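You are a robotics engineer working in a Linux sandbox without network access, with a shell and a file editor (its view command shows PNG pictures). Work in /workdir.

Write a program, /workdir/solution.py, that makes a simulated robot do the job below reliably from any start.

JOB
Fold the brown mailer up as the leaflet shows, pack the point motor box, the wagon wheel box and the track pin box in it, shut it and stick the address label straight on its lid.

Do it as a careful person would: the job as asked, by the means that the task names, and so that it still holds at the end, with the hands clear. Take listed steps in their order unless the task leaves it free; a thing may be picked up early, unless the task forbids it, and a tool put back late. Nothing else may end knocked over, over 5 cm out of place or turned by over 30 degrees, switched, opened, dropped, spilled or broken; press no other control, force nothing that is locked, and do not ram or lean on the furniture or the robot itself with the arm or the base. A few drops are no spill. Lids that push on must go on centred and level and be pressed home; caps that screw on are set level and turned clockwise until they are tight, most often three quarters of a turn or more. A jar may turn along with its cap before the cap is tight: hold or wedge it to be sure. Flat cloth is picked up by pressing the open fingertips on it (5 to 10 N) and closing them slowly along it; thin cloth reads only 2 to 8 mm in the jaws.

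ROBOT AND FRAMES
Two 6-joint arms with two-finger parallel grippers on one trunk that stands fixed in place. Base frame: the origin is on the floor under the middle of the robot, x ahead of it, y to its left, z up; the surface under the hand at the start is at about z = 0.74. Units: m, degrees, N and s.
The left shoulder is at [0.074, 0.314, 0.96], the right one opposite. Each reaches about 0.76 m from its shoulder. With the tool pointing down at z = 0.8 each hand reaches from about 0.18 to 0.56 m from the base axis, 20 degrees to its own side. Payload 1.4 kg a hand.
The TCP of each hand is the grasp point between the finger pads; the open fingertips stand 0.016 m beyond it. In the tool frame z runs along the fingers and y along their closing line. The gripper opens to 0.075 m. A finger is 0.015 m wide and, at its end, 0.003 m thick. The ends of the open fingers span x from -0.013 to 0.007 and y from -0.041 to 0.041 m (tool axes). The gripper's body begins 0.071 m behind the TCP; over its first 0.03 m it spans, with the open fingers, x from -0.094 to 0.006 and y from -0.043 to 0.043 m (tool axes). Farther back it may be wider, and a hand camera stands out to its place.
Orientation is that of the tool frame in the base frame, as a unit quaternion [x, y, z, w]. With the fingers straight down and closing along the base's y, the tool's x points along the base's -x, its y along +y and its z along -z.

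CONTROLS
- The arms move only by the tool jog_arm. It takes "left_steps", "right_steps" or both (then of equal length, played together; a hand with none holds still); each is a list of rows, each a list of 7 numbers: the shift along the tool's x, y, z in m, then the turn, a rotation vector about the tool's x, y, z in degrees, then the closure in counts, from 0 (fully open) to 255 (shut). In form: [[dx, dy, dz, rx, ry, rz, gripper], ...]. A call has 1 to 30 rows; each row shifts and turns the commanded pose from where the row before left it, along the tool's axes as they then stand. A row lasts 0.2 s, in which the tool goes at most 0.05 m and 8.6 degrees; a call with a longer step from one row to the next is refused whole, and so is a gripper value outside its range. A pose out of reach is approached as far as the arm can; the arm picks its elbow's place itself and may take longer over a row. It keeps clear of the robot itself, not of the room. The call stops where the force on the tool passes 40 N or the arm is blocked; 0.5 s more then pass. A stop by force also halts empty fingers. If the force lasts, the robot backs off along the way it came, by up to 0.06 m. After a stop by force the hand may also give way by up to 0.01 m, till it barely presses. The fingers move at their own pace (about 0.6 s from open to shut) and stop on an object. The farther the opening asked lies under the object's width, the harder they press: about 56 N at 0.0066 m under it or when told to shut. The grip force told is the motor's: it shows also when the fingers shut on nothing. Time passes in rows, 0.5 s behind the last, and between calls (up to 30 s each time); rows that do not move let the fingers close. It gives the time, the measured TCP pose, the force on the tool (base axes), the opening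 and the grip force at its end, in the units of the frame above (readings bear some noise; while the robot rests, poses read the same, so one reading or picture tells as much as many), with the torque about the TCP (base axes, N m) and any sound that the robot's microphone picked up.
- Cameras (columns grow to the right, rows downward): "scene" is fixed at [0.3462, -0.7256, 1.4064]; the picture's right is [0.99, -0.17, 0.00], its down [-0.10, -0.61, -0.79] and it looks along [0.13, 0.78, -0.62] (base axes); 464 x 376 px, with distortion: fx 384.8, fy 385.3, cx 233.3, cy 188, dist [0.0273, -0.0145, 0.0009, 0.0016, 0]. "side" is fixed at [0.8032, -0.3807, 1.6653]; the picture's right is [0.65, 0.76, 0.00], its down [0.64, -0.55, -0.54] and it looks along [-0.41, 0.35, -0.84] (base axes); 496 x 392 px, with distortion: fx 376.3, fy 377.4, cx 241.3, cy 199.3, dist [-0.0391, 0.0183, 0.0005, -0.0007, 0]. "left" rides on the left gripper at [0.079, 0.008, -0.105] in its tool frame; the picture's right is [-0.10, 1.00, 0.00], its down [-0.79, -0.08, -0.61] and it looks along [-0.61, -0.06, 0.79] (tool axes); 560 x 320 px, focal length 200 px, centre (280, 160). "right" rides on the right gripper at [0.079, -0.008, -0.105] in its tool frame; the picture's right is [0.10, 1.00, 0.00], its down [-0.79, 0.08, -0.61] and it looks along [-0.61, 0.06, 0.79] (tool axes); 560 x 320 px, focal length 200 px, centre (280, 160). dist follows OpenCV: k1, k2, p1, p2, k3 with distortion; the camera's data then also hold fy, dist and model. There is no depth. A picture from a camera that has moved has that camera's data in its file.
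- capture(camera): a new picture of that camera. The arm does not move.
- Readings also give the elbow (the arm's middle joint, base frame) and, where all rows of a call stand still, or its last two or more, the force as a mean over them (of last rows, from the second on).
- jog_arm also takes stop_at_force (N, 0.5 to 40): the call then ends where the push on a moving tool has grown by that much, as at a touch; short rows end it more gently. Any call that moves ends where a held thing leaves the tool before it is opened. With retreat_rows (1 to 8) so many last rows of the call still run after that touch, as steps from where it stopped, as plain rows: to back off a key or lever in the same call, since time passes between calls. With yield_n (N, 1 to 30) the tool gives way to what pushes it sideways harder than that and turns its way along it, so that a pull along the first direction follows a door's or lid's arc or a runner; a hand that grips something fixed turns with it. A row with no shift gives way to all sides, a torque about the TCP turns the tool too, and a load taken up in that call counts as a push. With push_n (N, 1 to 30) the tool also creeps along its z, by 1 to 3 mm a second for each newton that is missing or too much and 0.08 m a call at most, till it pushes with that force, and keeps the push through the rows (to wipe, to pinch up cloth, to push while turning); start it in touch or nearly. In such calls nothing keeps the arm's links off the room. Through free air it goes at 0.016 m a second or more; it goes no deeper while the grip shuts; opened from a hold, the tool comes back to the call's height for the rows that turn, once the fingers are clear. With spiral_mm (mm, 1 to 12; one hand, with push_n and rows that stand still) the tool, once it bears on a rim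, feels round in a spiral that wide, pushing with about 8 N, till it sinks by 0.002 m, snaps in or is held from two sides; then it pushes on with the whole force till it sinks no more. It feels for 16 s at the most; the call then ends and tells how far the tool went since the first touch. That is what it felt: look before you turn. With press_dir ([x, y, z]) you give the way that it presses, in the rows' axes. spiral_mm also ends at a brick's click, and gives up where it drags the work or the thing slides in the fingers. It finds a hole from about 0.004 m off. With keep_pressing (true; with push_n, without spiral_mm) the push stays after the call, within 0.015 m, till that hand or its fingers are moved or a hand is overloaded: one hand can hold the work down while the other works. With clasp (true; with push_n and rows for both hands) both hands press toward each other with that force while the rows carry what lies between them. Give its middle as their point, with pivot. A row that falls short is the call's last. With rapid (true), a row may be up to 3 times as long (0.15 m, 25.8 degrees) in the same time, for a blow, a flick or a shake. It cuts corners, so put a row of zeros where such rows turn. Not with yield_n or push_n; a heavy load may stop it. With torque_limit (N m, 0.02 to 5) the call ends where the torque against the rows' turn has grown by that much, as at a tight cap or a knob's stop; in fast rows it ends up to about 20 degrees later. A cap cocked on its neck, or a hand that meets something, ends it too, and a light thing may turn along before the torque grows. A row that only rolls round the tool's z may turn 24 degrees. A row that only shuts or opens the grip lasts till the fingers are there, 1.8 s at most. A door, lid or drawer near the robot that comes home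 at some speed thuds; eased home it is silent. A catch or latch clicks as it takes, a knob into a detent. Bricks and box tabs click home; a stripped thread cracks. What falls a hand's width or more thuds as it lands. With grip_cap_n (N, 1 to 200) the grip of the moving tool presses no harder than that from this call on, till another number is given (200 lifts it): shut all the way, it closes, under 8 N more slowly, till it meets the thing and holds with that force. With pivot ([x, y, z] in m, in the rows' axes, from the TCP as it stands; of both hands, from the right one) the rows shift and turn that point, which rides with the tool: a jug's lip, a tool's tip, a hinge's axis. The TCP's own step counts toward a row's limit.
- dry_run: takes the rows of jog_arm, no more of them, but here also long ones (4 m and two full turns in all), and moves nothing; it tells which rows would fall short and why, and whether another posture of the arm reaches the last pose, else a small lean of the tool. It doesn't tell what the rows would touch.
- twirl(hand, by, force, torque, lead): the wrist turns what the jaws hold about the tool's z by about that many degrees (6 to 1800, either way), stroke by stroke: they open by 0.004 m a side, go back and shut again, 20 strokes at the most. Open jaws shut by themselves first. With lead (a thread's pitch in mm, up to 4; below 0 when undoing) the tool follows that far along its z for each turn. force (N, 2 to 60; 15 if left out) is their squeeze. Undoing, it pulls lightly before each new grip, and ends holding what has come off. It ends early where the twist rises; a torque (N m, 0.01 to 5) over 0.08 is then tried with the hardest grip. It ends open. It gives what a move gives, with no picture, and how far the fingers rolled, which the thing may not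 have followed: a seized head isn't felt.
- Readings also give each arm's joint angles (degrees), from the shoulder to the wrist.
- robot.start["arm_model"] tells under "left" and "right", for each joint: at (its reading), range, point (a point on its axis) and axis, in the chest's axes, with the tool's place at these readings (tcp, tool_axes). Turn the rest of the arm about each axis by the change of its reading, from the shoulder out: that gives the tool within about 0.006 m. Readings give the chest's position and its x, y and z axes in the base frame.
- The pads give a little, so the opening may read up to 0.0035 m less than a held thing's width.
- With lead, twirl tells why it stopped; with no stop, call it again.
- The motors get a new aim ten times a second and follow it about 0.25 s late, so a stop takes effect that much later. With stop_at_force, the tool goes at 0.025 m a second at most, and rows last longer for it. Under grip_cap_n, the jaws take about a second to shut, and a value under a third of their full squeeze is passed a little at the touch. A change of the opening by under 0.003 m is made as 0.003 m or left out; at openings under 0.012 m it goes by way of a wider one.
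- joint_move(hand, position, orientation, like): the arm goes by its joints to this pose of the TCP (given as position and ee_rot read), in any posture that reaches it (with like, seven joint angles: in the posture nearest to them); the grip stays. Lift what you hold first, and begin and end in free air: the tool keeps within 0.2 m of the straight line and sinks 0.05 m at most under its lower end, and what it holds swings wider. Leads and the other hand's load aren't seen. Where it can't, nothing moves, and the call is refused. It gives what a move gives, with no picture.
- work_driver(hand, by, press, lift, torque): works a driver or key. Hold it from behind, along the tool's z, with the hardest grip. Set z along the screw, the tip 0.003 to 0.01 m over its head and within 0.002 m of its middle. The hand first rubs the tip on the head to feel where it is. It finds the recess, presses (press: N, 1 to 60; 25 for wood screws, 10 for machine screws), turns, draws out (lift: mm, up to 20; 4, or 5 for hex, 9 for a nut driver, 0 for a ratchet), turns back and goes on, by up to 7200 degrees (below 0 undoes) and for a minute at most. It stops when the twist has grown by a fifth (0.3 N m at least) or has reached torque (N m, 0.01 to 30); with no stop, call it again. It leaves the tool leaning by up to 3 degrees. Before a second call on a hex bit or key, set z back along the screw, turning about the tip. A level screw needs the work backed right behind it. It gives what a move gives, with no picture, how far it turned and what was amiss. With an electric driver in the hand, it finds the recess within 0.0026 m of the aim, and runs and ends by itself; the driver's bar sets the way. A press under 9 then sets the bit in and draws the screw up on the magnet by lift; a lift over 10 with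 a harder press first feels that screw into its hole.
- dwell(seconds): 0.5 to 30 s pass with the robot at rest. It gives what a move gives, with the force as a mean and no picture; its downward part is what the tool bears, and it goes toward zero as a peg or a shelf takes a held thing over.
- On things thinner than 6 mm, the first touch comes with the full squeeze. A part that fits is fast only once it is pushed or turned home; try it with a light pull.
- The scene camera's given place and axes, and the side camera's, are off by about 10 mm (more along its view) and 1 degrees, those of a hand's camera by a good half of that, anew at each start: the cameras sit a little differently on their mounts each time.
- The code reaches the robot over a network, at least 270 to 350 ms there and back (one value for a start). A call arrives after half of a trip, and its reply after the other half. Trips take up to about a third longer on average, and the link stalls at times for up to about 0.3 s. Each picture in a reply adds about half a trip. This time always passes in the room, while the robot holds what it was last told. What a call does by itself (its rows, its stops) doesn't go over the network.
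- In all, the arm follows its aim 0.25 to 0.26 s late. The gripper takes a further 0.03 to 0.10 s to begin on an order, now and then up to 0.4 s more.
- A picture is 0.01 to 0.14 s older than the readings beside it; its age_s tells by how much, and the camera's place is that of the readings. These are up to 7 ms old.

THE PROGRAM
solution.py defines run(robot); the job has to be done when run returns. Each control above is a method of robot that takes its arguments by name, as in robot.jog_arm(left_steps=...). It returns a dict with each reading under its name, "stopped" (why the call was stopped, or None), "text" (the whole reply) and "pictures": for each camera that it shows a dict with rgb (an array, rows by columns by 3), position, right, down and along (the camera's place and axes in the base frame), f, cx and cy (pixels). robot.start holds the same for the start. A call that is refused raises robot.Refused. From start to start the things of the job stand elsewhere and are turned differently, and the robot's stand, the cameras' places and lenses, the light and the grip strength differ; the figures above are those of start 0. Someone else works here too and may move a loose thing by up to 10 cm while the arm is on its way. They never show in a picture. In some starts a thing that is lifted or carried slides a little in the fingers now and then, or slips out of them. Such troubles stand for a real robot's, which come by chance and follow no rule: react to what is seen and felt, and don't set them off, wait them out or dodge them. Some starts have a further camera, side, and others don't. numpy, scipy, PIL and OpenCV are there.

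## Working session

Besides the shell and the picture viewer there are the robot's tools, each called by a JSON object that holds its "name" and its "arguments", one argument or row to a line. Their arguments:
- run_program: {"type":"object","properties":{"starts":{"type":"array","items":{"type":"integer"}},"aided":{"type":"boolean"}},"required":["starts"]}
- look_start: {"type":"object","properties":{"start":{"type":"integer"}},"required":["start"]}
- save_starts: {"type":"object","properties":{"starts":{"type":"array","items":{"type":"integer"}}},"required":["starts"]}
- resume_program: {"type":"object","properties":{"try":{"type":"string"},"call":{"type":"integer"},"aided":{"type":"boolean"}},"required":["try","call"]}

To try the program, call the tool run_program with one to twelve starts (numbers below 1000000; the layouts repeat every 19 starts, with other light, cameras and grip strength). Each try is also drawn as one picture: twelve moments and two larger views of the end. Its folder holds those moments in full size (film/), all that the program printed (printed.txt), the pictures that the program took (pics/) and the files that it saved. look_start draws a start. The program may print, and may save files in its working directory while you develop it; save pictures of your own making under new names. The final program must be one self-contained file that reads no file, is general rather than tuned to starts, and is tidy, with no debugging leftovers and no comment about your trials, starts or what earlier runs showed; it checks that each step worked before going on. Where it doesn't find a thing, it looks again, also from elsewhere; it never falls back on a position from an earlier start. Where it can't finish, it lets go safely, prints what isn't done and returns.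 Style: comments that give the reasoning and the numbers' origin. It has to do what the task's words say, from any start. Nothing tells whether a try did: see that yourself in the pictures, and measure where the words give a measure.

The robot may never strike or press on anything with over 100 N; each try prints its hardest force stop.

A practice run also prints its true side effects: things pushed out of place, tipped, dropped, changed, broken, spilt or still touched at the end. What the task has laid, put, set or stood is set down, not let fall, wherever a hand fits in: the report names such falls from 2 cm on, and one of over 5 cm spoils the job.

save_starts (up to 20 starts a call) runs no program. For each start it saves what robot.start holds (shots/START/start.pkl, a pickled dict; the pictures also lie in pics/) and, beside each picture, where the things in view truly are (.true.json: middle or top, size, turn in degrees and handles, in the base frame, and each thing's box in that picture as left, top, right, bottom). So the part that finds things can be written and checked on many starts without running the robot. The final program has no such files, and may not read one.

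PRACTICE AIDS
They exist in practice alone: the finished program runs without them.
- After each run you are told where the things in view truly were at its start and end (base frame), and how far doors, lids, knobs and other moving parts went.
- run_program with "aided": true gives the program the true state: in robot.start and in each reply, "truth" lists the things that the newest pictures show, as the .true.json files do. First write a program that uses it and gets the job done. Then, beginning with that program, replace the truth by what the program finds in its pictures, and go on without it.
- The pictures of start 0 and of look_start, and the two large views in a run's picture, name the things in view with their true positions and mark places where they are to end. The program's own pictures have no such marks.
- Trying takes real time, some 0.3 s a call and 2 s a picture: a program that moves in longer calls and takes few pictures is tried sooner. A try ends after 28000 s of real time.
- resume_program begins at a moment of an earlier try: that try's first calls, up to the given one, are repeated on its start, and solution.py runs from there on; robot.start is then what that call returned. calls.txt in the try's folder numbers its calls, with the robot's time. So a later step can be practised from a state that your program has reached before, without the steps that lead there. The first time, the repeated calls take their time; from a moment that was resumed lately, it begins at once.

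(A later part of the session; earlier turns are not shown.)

```bash
cd /workdir && wc -l src/*.py && cat src/h_sides.py
```

```text
   210 src/a_geom.py
   400 src/b_arm.py
    58 src/c_mailer.py
   172 src/d2_things.py
   344 src/d_see.py
   112 src/e_room.py
   360 src/f_job.py
   352 src/g_tray.py
   235 src/h_sides.py
   114 src/i_pack.py
   212 src/j_close.py
   127 src/k_label.py
    21 src/l_run.py
  2717 total


# ---------------------------------------------------------------- the double side walls

def side_angles(hand, outer, roll):
    """A side wall with its outer leaf at `outer`, and its two upper creases bent by `roll` in all."""
    return {hand + " outer": outer, hand + " top": roll / 2, hand + " inner": roll / 2}


def on_leaf(hand, angles, x, r, z=0.0):
    """A point of a side wall's inner leaf, r from its crease and z over its underside, in the mailer's frame."""
    return carry(unfold(angles)[hand + " inner"], (x, SIDE[hand] * (HALF_Y + WALL + STRIP + r), z))


def scoop_key(hand, point, depth=0.0):
    """The hand, 30 mm open and leaning outward, with its outer pad so deep under a point of the mailer's frame."""
    k = SIDE[hand]
    return fork(point, -32 * k, 0, 0, TIP + (0, 15 * k, -depth))


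def lift_side(job, hand, x=-15):
    """Scoop the inner leaf up, pinch it and stand the whole wall up once, so that a finger will get behind it.

    The other hand heels the mailer over meanwhile, which lifts the leaf's edge some 35 mm off the table.
    """
    rig, k, holder = job.rig, SIDE[hand], job.arms[other_hand(hand)]
    edge, upright = on_leaf(hand, job.angles, x, INNER), holder.true(holder.aim_q)
    heel = np.interp(edge[2], (0, 35), (6.5, 0))

    def beside(out, up=0):
        return job.frame @ scoop_key(hand, (x, edge[1] + k * out, max(edge[2] - 10, 8) + up))

    def scooped(outer, roll, depth):
        return job.frame @ scoop_key(hand, on_leaf(hand, side_angles(hand, outer, roll), x, INNER), depth)

    def held(outer, roll, pitch=24):
        point = on_leaf(hand, side_angles(hand, outer, roll), x, INNER - 20, CARD / 2)
        return job.frame @ fork(point, -k * (90 - outer - roll), pitch)

    job.approach(hand, lambda: beside(12, 8), 30)
    rig.go(holder.name, about(carry(job.frame, (0, -k * HALF_Y, 0)), job.frame[:3, 0], k * heel) @ upright, speed=40, slack=15)
    rig.go(hand, beside(6), beside(-7), *([scooped(5, 16, 12)] if edge[2] < 30 else []), speed=50)
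    rig.go(holder.name, upright, speed=40, slack=15)
    rig.go(hand, scooped(8, 34, 14), held(10, 48, 0), speed=50)
    rig.pinch(hand, 0.8, 6)
    rig.go(hand, held(20, 42, 5), held(40, 30, 12), held(60, 24), held(75, 20), held(90, 16), speed=70, slack=15)
    rig.go(hand, held(75, 18), held(60, 20), held(48, 22), speed=80)
    job.expect(side_angles(hand, 42, 21))
    job.release(hand, 25, 35)
    job.see(hand, {hand + " outer": (0, 60), hand + " top": (0, 30)}, least=2)


# The inner fingertip's way as it rolls a side wall in: the outer leaf's angle, the roll, the hand's
# lean outward, and how far from its crease the inner leaf is pushed.
ROLL = ((27, 14, 48, 30), (45, 20, 50, 26), (65, 22, 50, 26), (85, 25, 50, 30), (90, 30, 50, 45), (90, 35, 48, 58),
        (90, 55, 38, 62), (90, 75, 26, 64), (90, 95, 16, 65), (90, 115, 12, 66), (90, 135, 8, 66), (90, 150, 4, 66),
        (90, 165, 0, 64), (90, 173, 0, 61), (90, 180, 0, 59))


def roll_key(hand, outer, roll, lean, r):
    """Pose and opening; toward the end the outer finger backs the outer leaf, so that the jaws' forces cancel."""
    k = SIDE[hand]
    point = on_leaf(hand, side_angles(hand, outer, roll), -13, r, -1 if roll > 60 else -3)
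    opening = min(OPEN, (95.5 - k * point[1]) / cosd(lean)) if roll > 80 else np.interp(outer, (27, 65), (45, OPEN))
    return fork(point, -k * lean, 25, 0, TIP - (0, k * opening / 2, 0)), opening


def sprung_key(hand, outer):
    """For a wall that has sprung half open: the outer finger lies along the outer leaf, the inner one reaches over the other."""
    k = SIDE[hand]
    point = carry(unfold({hand + " outer": outer})[hand + " outer"], (-13, k * (HALF_Y + 64), -1))
    return fork(point, -k * (90 - outer), 25, 0, TIP + (0, 32 * k, 0)), 64


def roll_side(job, hand):
    rig, outer = job.rig, job.angles[hand + " outer"]

    def key(way, out=0):
        return job.frame @ pose((0, SIDE[hand] * out, 0)) @ way[0], way[1]

    ways = [roll_key(hand, *step) for step in ROLL]
    if job.angles[hand + " top"] > 38:
        ways[:9] = [sprung_key(hand, a) for a in np.linspace(outer - 8, 90, 5)]
        job.approach(hand, lambda: withdrawn(key(ways[0], 6)[0], 25), ways[0][1])
    else:
        job.approach(hand, lambda: key(ways[0], 25)[0], ways[0][1])
    rig.go(hand, *map(key, ways[:-5]), speed=60)
    job.expect(side_angles(hand, 90, 115))
    rig.go(hand, *map(key, ways[-5:-3]), speed=50)
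    rig.go(hand, *map(key, ways[-3:]), speed=20)
    rig.grasp(hand, 7, may_stop=True)
    job.expect(side_angles(hand, 90, 180))
    rig.grasp(hand, 16, may_stop=True)


def wall_key(job, hand, z=40, x=-13, pitch=25, on=TIP):
    """Astride a finished side wall."""
    return job.frame @ fork((x, SIDE[hand] * 89.9, z), 0, pitch, 0, on)


def grip_wall(job, hand):
    job.approach(hand, lambda: wall_key(job, hand, 95), 24)
    job.rig.go(hand, wall_key(job, hand))
    job.rig.settle(hand)
    job.rig.pinch(hand, 5, 13)
    job.busy.add(hand)


def leave_wall(job, hand):
    job.rig.grasp(hand, 20, may_stop=True)
    job.rig.go(hand, wall_key(job, hand, 100), slack=20)
    job.busy.discard(hand)


def move_tray(job, goal):
    grip_wall(job, "left")
    carry_along(job, "left", lambda: wall_key(job, "left"), goal)
    leave_wall(job, "left")


def hold_back_up(job):
    """Hold the back wall upright to within a degree or so: leaning in, it would bar the inner leaves' way."""
    if "left" not in job.busy and on_leaf("left", job.angles, 0, 0)[2] < 12:
        job.hold("left", [(0, 130), (-15, 150)], 10, [ear_key(job, job.angles["back"], 0), ear_key(job, 90, 49)], [{}, {"back": 90}])
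    elif "left" not in job.busy:        # the side wall no longer lies flat
        take_front(job, "left", job.frame, 45, (30, 15, 0))
    key, angle = stroke(job, 91, (110, 28), (49, 46, 52, 55, 43))
    (job.release if job.arms["left"].opening > 0.8 else job.lift)("left")
    for _ in range(3):
        job.see(ranges={"back": (70, 97)}, least=2, doubt=0.8)
        if abs(job.angles["back"] - 89.7) < 1:
            break
        angle += np.clip(89.7 - job.angles["back"], -8, 8)
        job.rig.go("right", raised(key(angle), -1), speed=30, slack=15)
    if abs(job.angles["back"] - 89.7) > 3:
        raise Trouble("the back wall does not stand upright")


def seat_wall(job, hand, home):
    """Press a side wall down with the palm until `home` says that its tabs are in the floor; that takes 20 to 30 N.

    Only a hard squeeze brings the inner leaf over its slots, and only a light one lets it slide down; so the two take turns.
    """
    rig, arm = job.rig, job.arms[hand]

    def key(z):
        return wall_key(job, hand, z, 22, 40, TIP + (3, 0, 16))

    rig.go(hand, key(16), speed=50)
    rig.settle(hand, 3)
    rig.grasp(hand, 0, grip_cap_n=8)
    rig.go(hand, key(4), speed=30)
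    rig.bear(hand, 12)
    for force, squeeze in ((0, 35), (22, 12), (22, 5), (30, 45), (30, 12), (33, 4), (33, 0)):
        for _ in range(6):
            if not home() and np.linalg.norm(arm.force) < force:
                rig.go(hand, raised(arm.true(arm.aim_q), -1.2), speed=25, slack=15, may_stop=True)
        if squeeze and not home():
            rig.grasp(hand, 0, grip_cap_n=squeeze, may_stop=True)
    job.expect(side_angles(hand, 90, 180))
    rig.go(hand, (key(12), 12), (key(14), 24), may_stop=True, grip_cap_n=200)
    rig.go(hand, (key(25), 30), key(90), may_stop=True)


def fold_side(job, hand, steady):
    """Roll a side wall in over the ears; `steady` has the other hand take its hold."""
    rig, (outer, top, _) = job.rig, side_angles(hand, 0, 0)
    heard, presses, mishaps = rig.clicks, [], []

    def home():
        return rig.clicks >= heard + 2      # each of the two tabs clicks

    def work():
        if job.angles[outer] < 28:
            lift_side(job, hand)
        if job.angles[outer] > 84:
            job.approach(hand, lambda: wall_key(job, hand, 95), 24)
        elif job.angles[outer] >= 28:
            roll_side(job, hand)
        if job.angles[outer] > 84:
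            seat_wall(job, hand, home)
            presses.append(home())

    def act():
        if other_hand(hand) not in job.busy:
            steady()
        try:
            work()
        except Trouble as trouble:      # the other hand's hold is worth keeping
            mishaps.append(trouble)
            if len(mishaps) % 3 == 0:
                raise
            print(f"rolling the {hand} side wall in: {trouble}")
            job.let_go(hand)

    def check():
        """A wall whose tabs have missed their slots springs half open; one that stays through three presses counts as home."""
        held, rolled = "right" in job.busy or hand == "right" or home(), job.angles[top] > 50
        if not held and job.angles["back"] > 50:
            job.expect({"back": 39})
        if rolled and not home():
            job.expect(side_angles(hand, 52, 112))
        job.see(hand, {**({} if held else {"back": (28, 94)}), **({outer: (36, 94)} if rolled else {outer: (0, 70), top: (0, 60)})}, least=2)
        if job.angles[outer] > 84:
            job.expect(side_angles(hand, 90, 180))
        return job.angles[outer] > 84 and (home() or len(presses) > 2)

    job.insist(f"rolling the {hand} side wall in", act, check, 7)


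def side_station(job, hand, y):
    """Close to the robot, where a hand can lean outward, and with room beside the wall for it."""
    k = SIDE[hand]
    hands = [(scoop_key(hand, (-15, 256 * k, 8)), 30), (pose((0, 25 * k, 0)) @ roll_key(hand, *ROLL[0])[0], 45)]
    return job.station((365, y, 0), (14, 40, 5), [{"back": 90}], hands)


def fold_sides(job):
    def hold_back():
        shift_mailer(job, lambda: side_station(job, "left", -10), drag)
        hold_back_up(job)

    def hold_left():
        grip_wall(job, "left")
        if "right" in job.busy:
            job.release("right")
        job.park("right")
        carry_along(job, "left", lambda: wall_key(job, "left"), side_station(job, "right", 10))

    fold_side(job, "left", hold_back)
    B_MARK(job, "left")
    fold_side(job, "right", hold_left)
    if "left" in job.busy:
        leave_wall(job, "left")
    B_MARK(job, "tray")
```

```bash
cd /workdir && cat src/f_job.py
```

```text
# ---------------------------------------------------------------- what is known, and the basic moves

SAG = 5.5       # degrees by which the back wall stands steeper when the floor is flat than when the blank is tipped
LOOKOUTS = ((420, 330, 0), (340, 200, -50), (330, 400, 50), (520, 250, -60), (400, 60, -75), (330, 120, -120))


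class Job:
    """What is known of the table, and the moves that every step is made of."""

    def __init__(self, robot):
        self.rig = Rig(robot)
        self.arms = self.rig.arms
        self.mailer, self.tipped = None, False
        self.edge = 0.0             # the table reaches at least this near the robot
        self.boxes, self.label, self.board, self.leaflet = other_things()
        self.rests = {}
        self.busy = set()           # hands that hold the mailer and must stay

    @property
    def frame(self):
        return self.mailer.frame

    @property
    def angles(self):
        return self.mailer.angles

    def expect(self, angles):
        self.mailer = self.mailer.folded(angles)

    def obstacles(self):
        things = (*self.boxes, self.label, self.board, self.leaflet)
        return {t.name: (t.solid, t.frame) for t in things if t.frame is not None}

    def world(self, mailer=None):
        return {**self.obstacles(), **(panels_of(mailer or self.lying(self.tipped)) if self.mailer else {})}

    def cameras(self, first=None):
        return list(dict.fromkeys([first or "scene", *self.rig.fixed, *HANDS]))

    # ---- looking

    def lying(self, tipped):
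        """With its front up and its back not yet, the blank may tip back until the lid lies on the table."""
        return self.mailer.folded({"floor": self.angles["back"] - SAG, "back": 0}) if tipped else self.mailer

    def see(self, first=None, ranges=None, least=1, doubt=2.0):
        """Fit the mailer anew, taking one camera after another until its place and the angles with these ranges are certain.

        What a hand's camera shows of that arm's error becomes its trim, so that hand and mailer
        agree where they are about to meet.
        """
        ranges, cameras = ranges or {}, self.cameras(first)

        def measured(tipped, frame):
            wanted = {name: span for name, span in ranges.items() if not (tipped and name == "back")}
            return measure(views, Mailer(frame, self.lying(tipped).angles), wanted)

        views = [self.rig.look(camera) for camera in cameras[:least - 1]]
        for camera in cameras[least - 1:]:
            views.append(self.rig.look(camera))
            fit = measured(self.tipped, self.frame)
            if fit.met > 70 and fit.share > 0.6 and all(fit.doubt[c] < doubt and lead > 10 for c, lead in fit.leads.items()):
                break
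        else:
            for tipped in (False, True)[:1 + (self.angles["front"] > 30 and 20 < self.angles["back"] < 50)]:
                if fit.share < 0.7 and tipped != self.tipped:
                    fit = max(fit, measured(tipped, self.frame), key=lambda f: f.score)
                if fit.share < 0.55:    # it has been pushed, or someone has moved it
                    shape = self.lying(tipped)
                    moved = max((fit_mailer(views, Mailer(frame, shape.angles), (12, 12, 0, 0, 0, 5), only=~moved_by(ranges))
                                 for frame in mailer_thing(shape).places(views)), key=lambda f: f.score, default=fit)
                    fit = max(fit, measured(tipped, moved.frame), key=lambda f: f.score)
            if fit.share < 0.4 or fit.met < 60:
                raise Trouble("the mailer is not to be seen in the shape expected")
        for view, found in zip(views, fit.cameras):
            if view.hand and view.hand not in self.busy:
                self.arms[view.hand].trim = found @ inverse(view.pose) @ self.arms[view.hand].trim
        self.mailer = Mailer(fit.frame, {**self.angles, **{c: fit.angles[c] for name in fit.leads for c in alike(name, 0)}})
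        self.tipped = fit.angles["floor"] > 10
        if self.tipped:
            self.expect({"back": fit.angles["floor"] + SAG})
        return fit

    def spot(self, thing, hand, fixed=False):
        """Find a thing where it was, else anywhere; if need be, the hands go to look from other places."""
        views = [self.rig.look(camera) for camera in (self.rig.fixed if fixed else [hand])]
        rise = 2 * (thing in self.boxes and not fixed)      # a box may lie on something else than its board
        if thing.frame is not None and thing.find(views, thing.frame, rise) and thing.quality > 0.55:
            return
        views += [] if fixed else [self.rig.look(camera) for camera in self.rig.fixed]
        for spy, target in [(None, None)] + [(h, tool((x, y * SIDE[h], 920), (15, 0), facing * SIDE[h]))
                                              for h in (hand, other_hand(hand)) for x, y, facing in LOOKOUTS]:
            if spy and spy not in self.busy:
                q, miss = self.arms[spy].reach(target)
                if miss > 10 or min(self.room(spy, q, OPEN).values()) < 15:
                    continue
                self.travel(spy, target, OPEN)
                views = [self.rig.look(camera) for camera in (spy, *self.rig.fixed)]
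            if thing.find(views):
                return
        raise Trouble(f"the {thing.name} is nowhere to be seen")

    # ---- moving through free air

    def room(self, hand, q, opening):
        return Posture(self.arms[hand], q, opening).room(self.world(), Posture(self.arms[other_hand(hand)]))

    def travel(self, hand, target, opening=None, like=None, yielding=False):
        """Go round everything to a pose; the other hand makes way if it has to and is free to."""
        arm, other = self.arms[hand], other_hand(hand)
        opening = arm.grip if opening is None else opening
        if np.linalg.norm(gap(arm.true(arm.aim_q), target)) > 70:
            arm.trim = np.eye(4)
        goal, miss = arm.reach(target) if like is None else arm.solve(target, like)
        if miss > 15:
            raise Trouble(f"the {hand} hand cannot reach {np.round(target[:3, 3])}")
        for guard in (0, 12, 24):
            arm.unbias()
            way, stays = None, yielding or other in self.busy or self.parked(other)
            if stays or self.room(hand, goal, opening)["other arm"] > 70:
                way = route(arm, goal, max(opening, arm.grip), self.world(), Posture(self.arms[other]), guard)
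            if way is None and not stays:
                self.travel(other, self.rest(other), yielding=True)
                continue
            if way is None:
                break
            stopped = self.rig.play({hand: self.rig.thin(arm, [(q, opening) for q in way])}, may_stop=True)
            if not stopped:
                return
            if "reach" not in stopped:
                raise Trouble(f"the {hand} arm was stopped on its way: {stopped}")
        raise Trouble(f"the {hand} hand finds no free way to {np.round(target[:3, 3])}")

    def rest(self, hand):
        """Where a hand waits: aside, facing the mailer, and hiding the least of it from the fixed cameras."""
        if hand not in self.rests:
            arm, k = self.arms[hand], SIDE[hand]
            eyes = np.array([View(self.rig.robot.start["pictures"][c]).told[:3, 3] for c in self.rig.fixed])[:, None, None]
            rays = unit(block(range(280, 560, 40), range(-180, 181, 60), [780])[:, None] - eyes)

            def hidden(T):
                balls, radii = arm.links(arm.reach(T)[0])
                balls, radii = np.r_[balls, [carry(T, (-30, 0, -80))]], np.r_[radii, 70]
                return (np.linalg.norm(cross(rays, balls - eyes), axis=-1) < radii + 10).any(-1).mean()

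            self.rests[hand] = min((tool((x, k * y, 950), (20 * cosd(facing), -20 * k * sind(facing)), -facing * k) for x, y, facing in
                                    ((320, 370, 65), (270, 470, 50), (200, 540, 30), (440, 400, 70))), key=lambda T: round(8 * hidden(T)))
        return self.rests[hand]

    def parked(self, hand):
        return np.linalg.norm(gap(self.arms[hand].now(), self.rest(hand))) < 50

    def park(self, *hands):
        for hand in hands or HANDS:
            if not self.parked(hand):
                self.travel(hand, self.rest(hand))

    def approach(self, hand, key, opening, like=None, thing=None, **looking):
        """Go to the pose that `key` gives for the mailer, or the thing, as it then is, and look again from there."""
        for _ in range(3):
            target = key()
            self.travel(hand, target, opening, like)
            if thing:
                self.spot(thing, hand)
            else:
                self.see(hand, **looking)
            if np.linalg.norm(gap(target, key())) < 12:
                self.rig.go(hand, key(), slack=15)
                return self.rig.settle(hand)
        raise Trouble("it does not stay where it was seen")

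    def rating(self, hand, keys, opening, ignore=(), enough=8.0, spare=12.0):
        """The least room, up to enough, that a hand has at these (pose, mailer); it counts against them if they are barely in reach."""
        arm = self.arms[hand]
        worst, q = enough, arm.reach(keys[0][0])[0]
        for target, mailer in keys:
            q, miss = arm.solve(target, q)
            farther = arm.solve(pose(spare * unit((target[:3, 3] - arm.points[0]) * (1, 1, 0))) @ target, q)[1]
            room = Posture(arm, q, opening).room(self.world(mailer))
            worst = min(worst, enough - miss - farther / 3 + 0.5, *(v for n, v in room.items() if not n.startswith(("fingers table", *ignore))))
        return worst

    def feasible(self, hand, options, opening, ignore=(), enough=8.0, spare=12.0):
        """The first of the options (value, keys) that has enough room, else the best."""
        rated = []
        for value, keys in options:
            rated.append((self.rating(hand, keys, opening, ignore, enough, spare), value))
            if rated[-1][0] >= enough:
                break
        return max(rated, key=lambda r: r[0])[1]

    # ---- holding and letting go

    def hold(self, hand, spots, force, against, shapes=({},), z=CARD + 1):
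        """Press the card down with the shut fingertips, in a posture that leaves room for the other hand's poses."""
        arm, other, k = self.arms[hand], self.arms[other_hand(hand)], SIDE[hand]
        q = other.reach(against[0])[0]
        postures = [Posture(other, q := other.solve(T, q)[0], 50) for T in against]
        worlds = [self.world(self.mailer.folded(shape)) for shape in shapes]

        under = ["fingers table"] + ["fingers " + n for n, T in unfold({**self.angles, **shapes[0]}).items() if abs(T[2, 2]) > 0.999]

        def key(choice, up):
            inward, spot, forward, facing = choice
            return self.frame @ tool((*spot, z + up), (forward, -k * inward), -k * facing)

        def room(choice):
            q, miss = arm.reach(key(choice, 8))
            mine = Posture(arm, q, 0)
            rooms = [v + 12 * (n in under) for world in worlds for n, v in mine.room(world).items()]
            return min(20 - miss, *rooms, *(mine.from_arm(p) - 5 for p in postures))

        rated = []
        for choice in product((12, 25, 40), spots, (5, -5, 15, 28), (0, 30, 60, 90)):
            rated.append((room(choice), choice))
            if rated[-1][0] > 16:
                break
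        choice = max(rated)[1]
        B_LOG("    hold", round(max(rated)[0]), choice)
        self.approach(hand, lambda: key(choice, 12 + self.tipped * (HALF_X + 10 - choice[1][0]) * 0.75), 0)
        self.busy.add(hand)
        self.tipped = False
        self.rig.touch(hand, key(choice, 0), force=force)

    def lift(self, *hands):
        for hand in hands:
            here = self.arms[hand].now()
            self.rig.go(hand, here, raised(here, 25), slack=30, may_stop=True)
            self.busy.discard(hand)

    def release(self, hand, opening=16, distance=45):
        """Open the jaws and draw the fingers straight back."""
        self.rig.grasp(hand, opening, may_stop=True)
        self.rig.go(hand, withdrawn(self.arms[hand].true(self.arms[hand].aim_q), distance), slack=40)
        self.busy.discard(hand)

    def let_go(self, *hands):
        """After a mishap: free these hands, or both, and take them out of the way."""
        hands = hands or HANDS
        self.busy -= set(hands)
        for hand in hands:
            arm = self.arms[hand]
            arm.load = None
            if not self.parked(hand):
                self.rig.go(hand, (arm.now(), min(arm.opening + 14, OPEN)), may_stop=True, slack=40, grip_cap_n=200)
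                here = arm.now()

                def room(way):
                    return sum(min(self.room(hand, arm.solve(pose(t * way) @ here, arm.q)[0], arm.grip).values()) for t in (0.3, 0.6, 1))

                ways = [45 * unit(a * UP - b * here[:3, 2] + (c, 0, 0)) for a, b, c in ((0.3, 1, 0), (1, 1, 0), (1, 0, 0), (1, 0, 0.7))]
                self.rig.go(hand, pose(max(ways, key=room)) @ here, speed=60, may_stop=True, slack=60)
        for hand in hands:
            try:
                self.park(hand)
            except Trouble:     # hemmed in, as far as is known; above it all there is room
                self.rig.go(hand, raised(self.arms[hand].now(), 90), speed=60, may_stop=True, slack=90)
        self.park(*hands)

    def insist(self, what, act, check, tries=4):
        """Act until the check says that it has worked."""
        upset = False
        for attempt in range(tries + 1):
            try:
                if upset:
                    self.let_go()
                if attempt and check():
                    return
                upset = False
                if attempt < tries:
                    act()
            except (Trouble, self.rig.robot.Refused) as trouble:
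                print(f"{what}: {trouble}")
                upset = True
        raise Defeat(what)

    # ---- where to work

    def station(self, nominal, leeway, shapes=({},), hands=(), front=45.0):
        """A frame near the nominal (x, y, yaw) at which the mailer's shapes and these hand poses (in its frame) clear its neighbours.

        The table must reach `front` mm nearer than its middle. Where the mailer will do as it lies, that is the answer.
        """
        outlines = [np.vstack([carry(T, SLABS[n].points[::3]) for n, T in unfold({**self.angles, **s}).items()]) for s in ({}, *shapes)]
        grips = [carry(T, solid.points[::3]) for T, opening in hands for solid in hand_solids(opening)]
        points, here = np.vstack(outlines + grips), np.r_[self.frame[:2, 3], yaw_of(self.frame)]

        def crowding(place, points, margin):
            return sum(max(margin - solid.distance(carry(inverse(T) @ level(*place), points)).min(), 0) ** 2
                       for solid, T in (*self.obstacles().values(), (STAND, pose((14, 0, 0))))) / 9

        def cost(place):
            on_the_way = sum(crowding(here + t * (place - here), outlines[0], 6) for t in (0.3, 0.65))
            return ((((place - nominal) / leeway) ** 2).sum() + crowding(place, points, 16) + on_the_way
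                    + max(self.edge + front - place[0], 0) ** 2 / 16)

        moves = block(*[(-1, 0, 1)] * 3) * leeway
        place = min([here, *(nominal + 1.5 * moves), *(nominal + np.outer((-4, -3, 3, 4), (0, leeway[1], 0)))], key=cost)
        for scale in (1, 1, 0.5, 0.5, 0.25, 0.25):
            place = min(place + scale * moves, key=cost)
        return self.frame if cost(here) < cost(place) + 1.5 else level(*place)


# ---------------------------------------------------------------- the survey

# Postures from which a hand looks at the blank: shift from the anchor, lean and facing (all for
# the left hand), and opening. They differ in every joint, so that each joint's error shows.
SIGHTS = (((0, 0, 170), (15, -15), -20, 75), ((-20, 50, 110), (0, 0), 0, 0), ((0, 150, 90), (5, -48), 0, 75),
          ((-10, 60, 110), (45, -10), 10, 75), ((40, -30, 110), (30, -10), 30, 0), ((0, 20, 100), (15, -15), -80, 75),
          ((-60, 0, 130), (20, 5), -120, 0), ((60, 40, 90), (35, -25), -40, 75))


def find_neighbours(job, views):
    """Find what lies round the mailer, so that it can be kept clear of."""
    views = [masked(view, job.mailer, PANELS) for view in views]
    for thing in (job.leaflet, *job.boxes, job.board):
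        if not thing.find([view for view in views if not view.hand]):
            thing.find(views, lenient=True)
    job.spot(job.label, "right", fixed=True)
    job.park()


def survey(job):
    """Find the flat blank, and learn from it how the arms and cameras truly stand."""
    rig = job.rig
    job.park("left", "right")
    for _ in range(3):
        views = [rig.look(c) for c in job.cameras()]
        blank = mailer_thing(Mailer(np.eye(4)))
        if not blank.find(views, lenient=True):
            continue
        job.mailer = Mailer(blank.frame)
        job.leaflet.find(views)
        sights = [sight(view, job.mailer) for view in views]
        anchor = np.clip(job.frame[:3, 3], (350, -30, TABLE), (400, 30, TABLE))
        for hand, k in SIDE.items():
            for (x, y, z), lean, facing, opening in SIGHTS:
                target = tool(anchor + (x, k * y, z), (lean[0], k * lean[1]), k * facing)
                q, miss = job.arms[hand].reach(target)
                if miss < 10 and min(job.room(hand, q, opening).values()) > 20:
                    job.travel(hand, target, opening)
                    sights.append(sight(rig.look(hand), job.mailer))
            job.park(hand)
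        # The sightings fit together only if the blank has lain still meanwhile.
        again = sight(rig.look("scene"), job.mailer)
        if not sights[0] or not again or np.linalg.norm(inverse(again[1])[:3, 3] - inverse(sights[0][1])[:3, 3]) > 3:
            continue
        sights = [s for s in sights if s]
        if all(sum(s[0].hand == hand for s in sights) >= 4 for hand in HANDS):
            job.mailer = Mailer(calibrate(rig, sights, job.frame))
            for view, seen, _ in sights:
                view.pose = job.frame @ seen
            find_neighbours(job, [s[0] for s in sights])
            # The blank lay with its nearest corner no more than about 20 mm over the table's edge.
            job.edge = min(carry(T, SLABS[n].points)[:, 0].min() for n, T in zip(PANELS, job.mailer.panels)) + 20
            B_MARK(job, "cal")
            return
    raise Trouble("the flat blank was not seen well enough")
```

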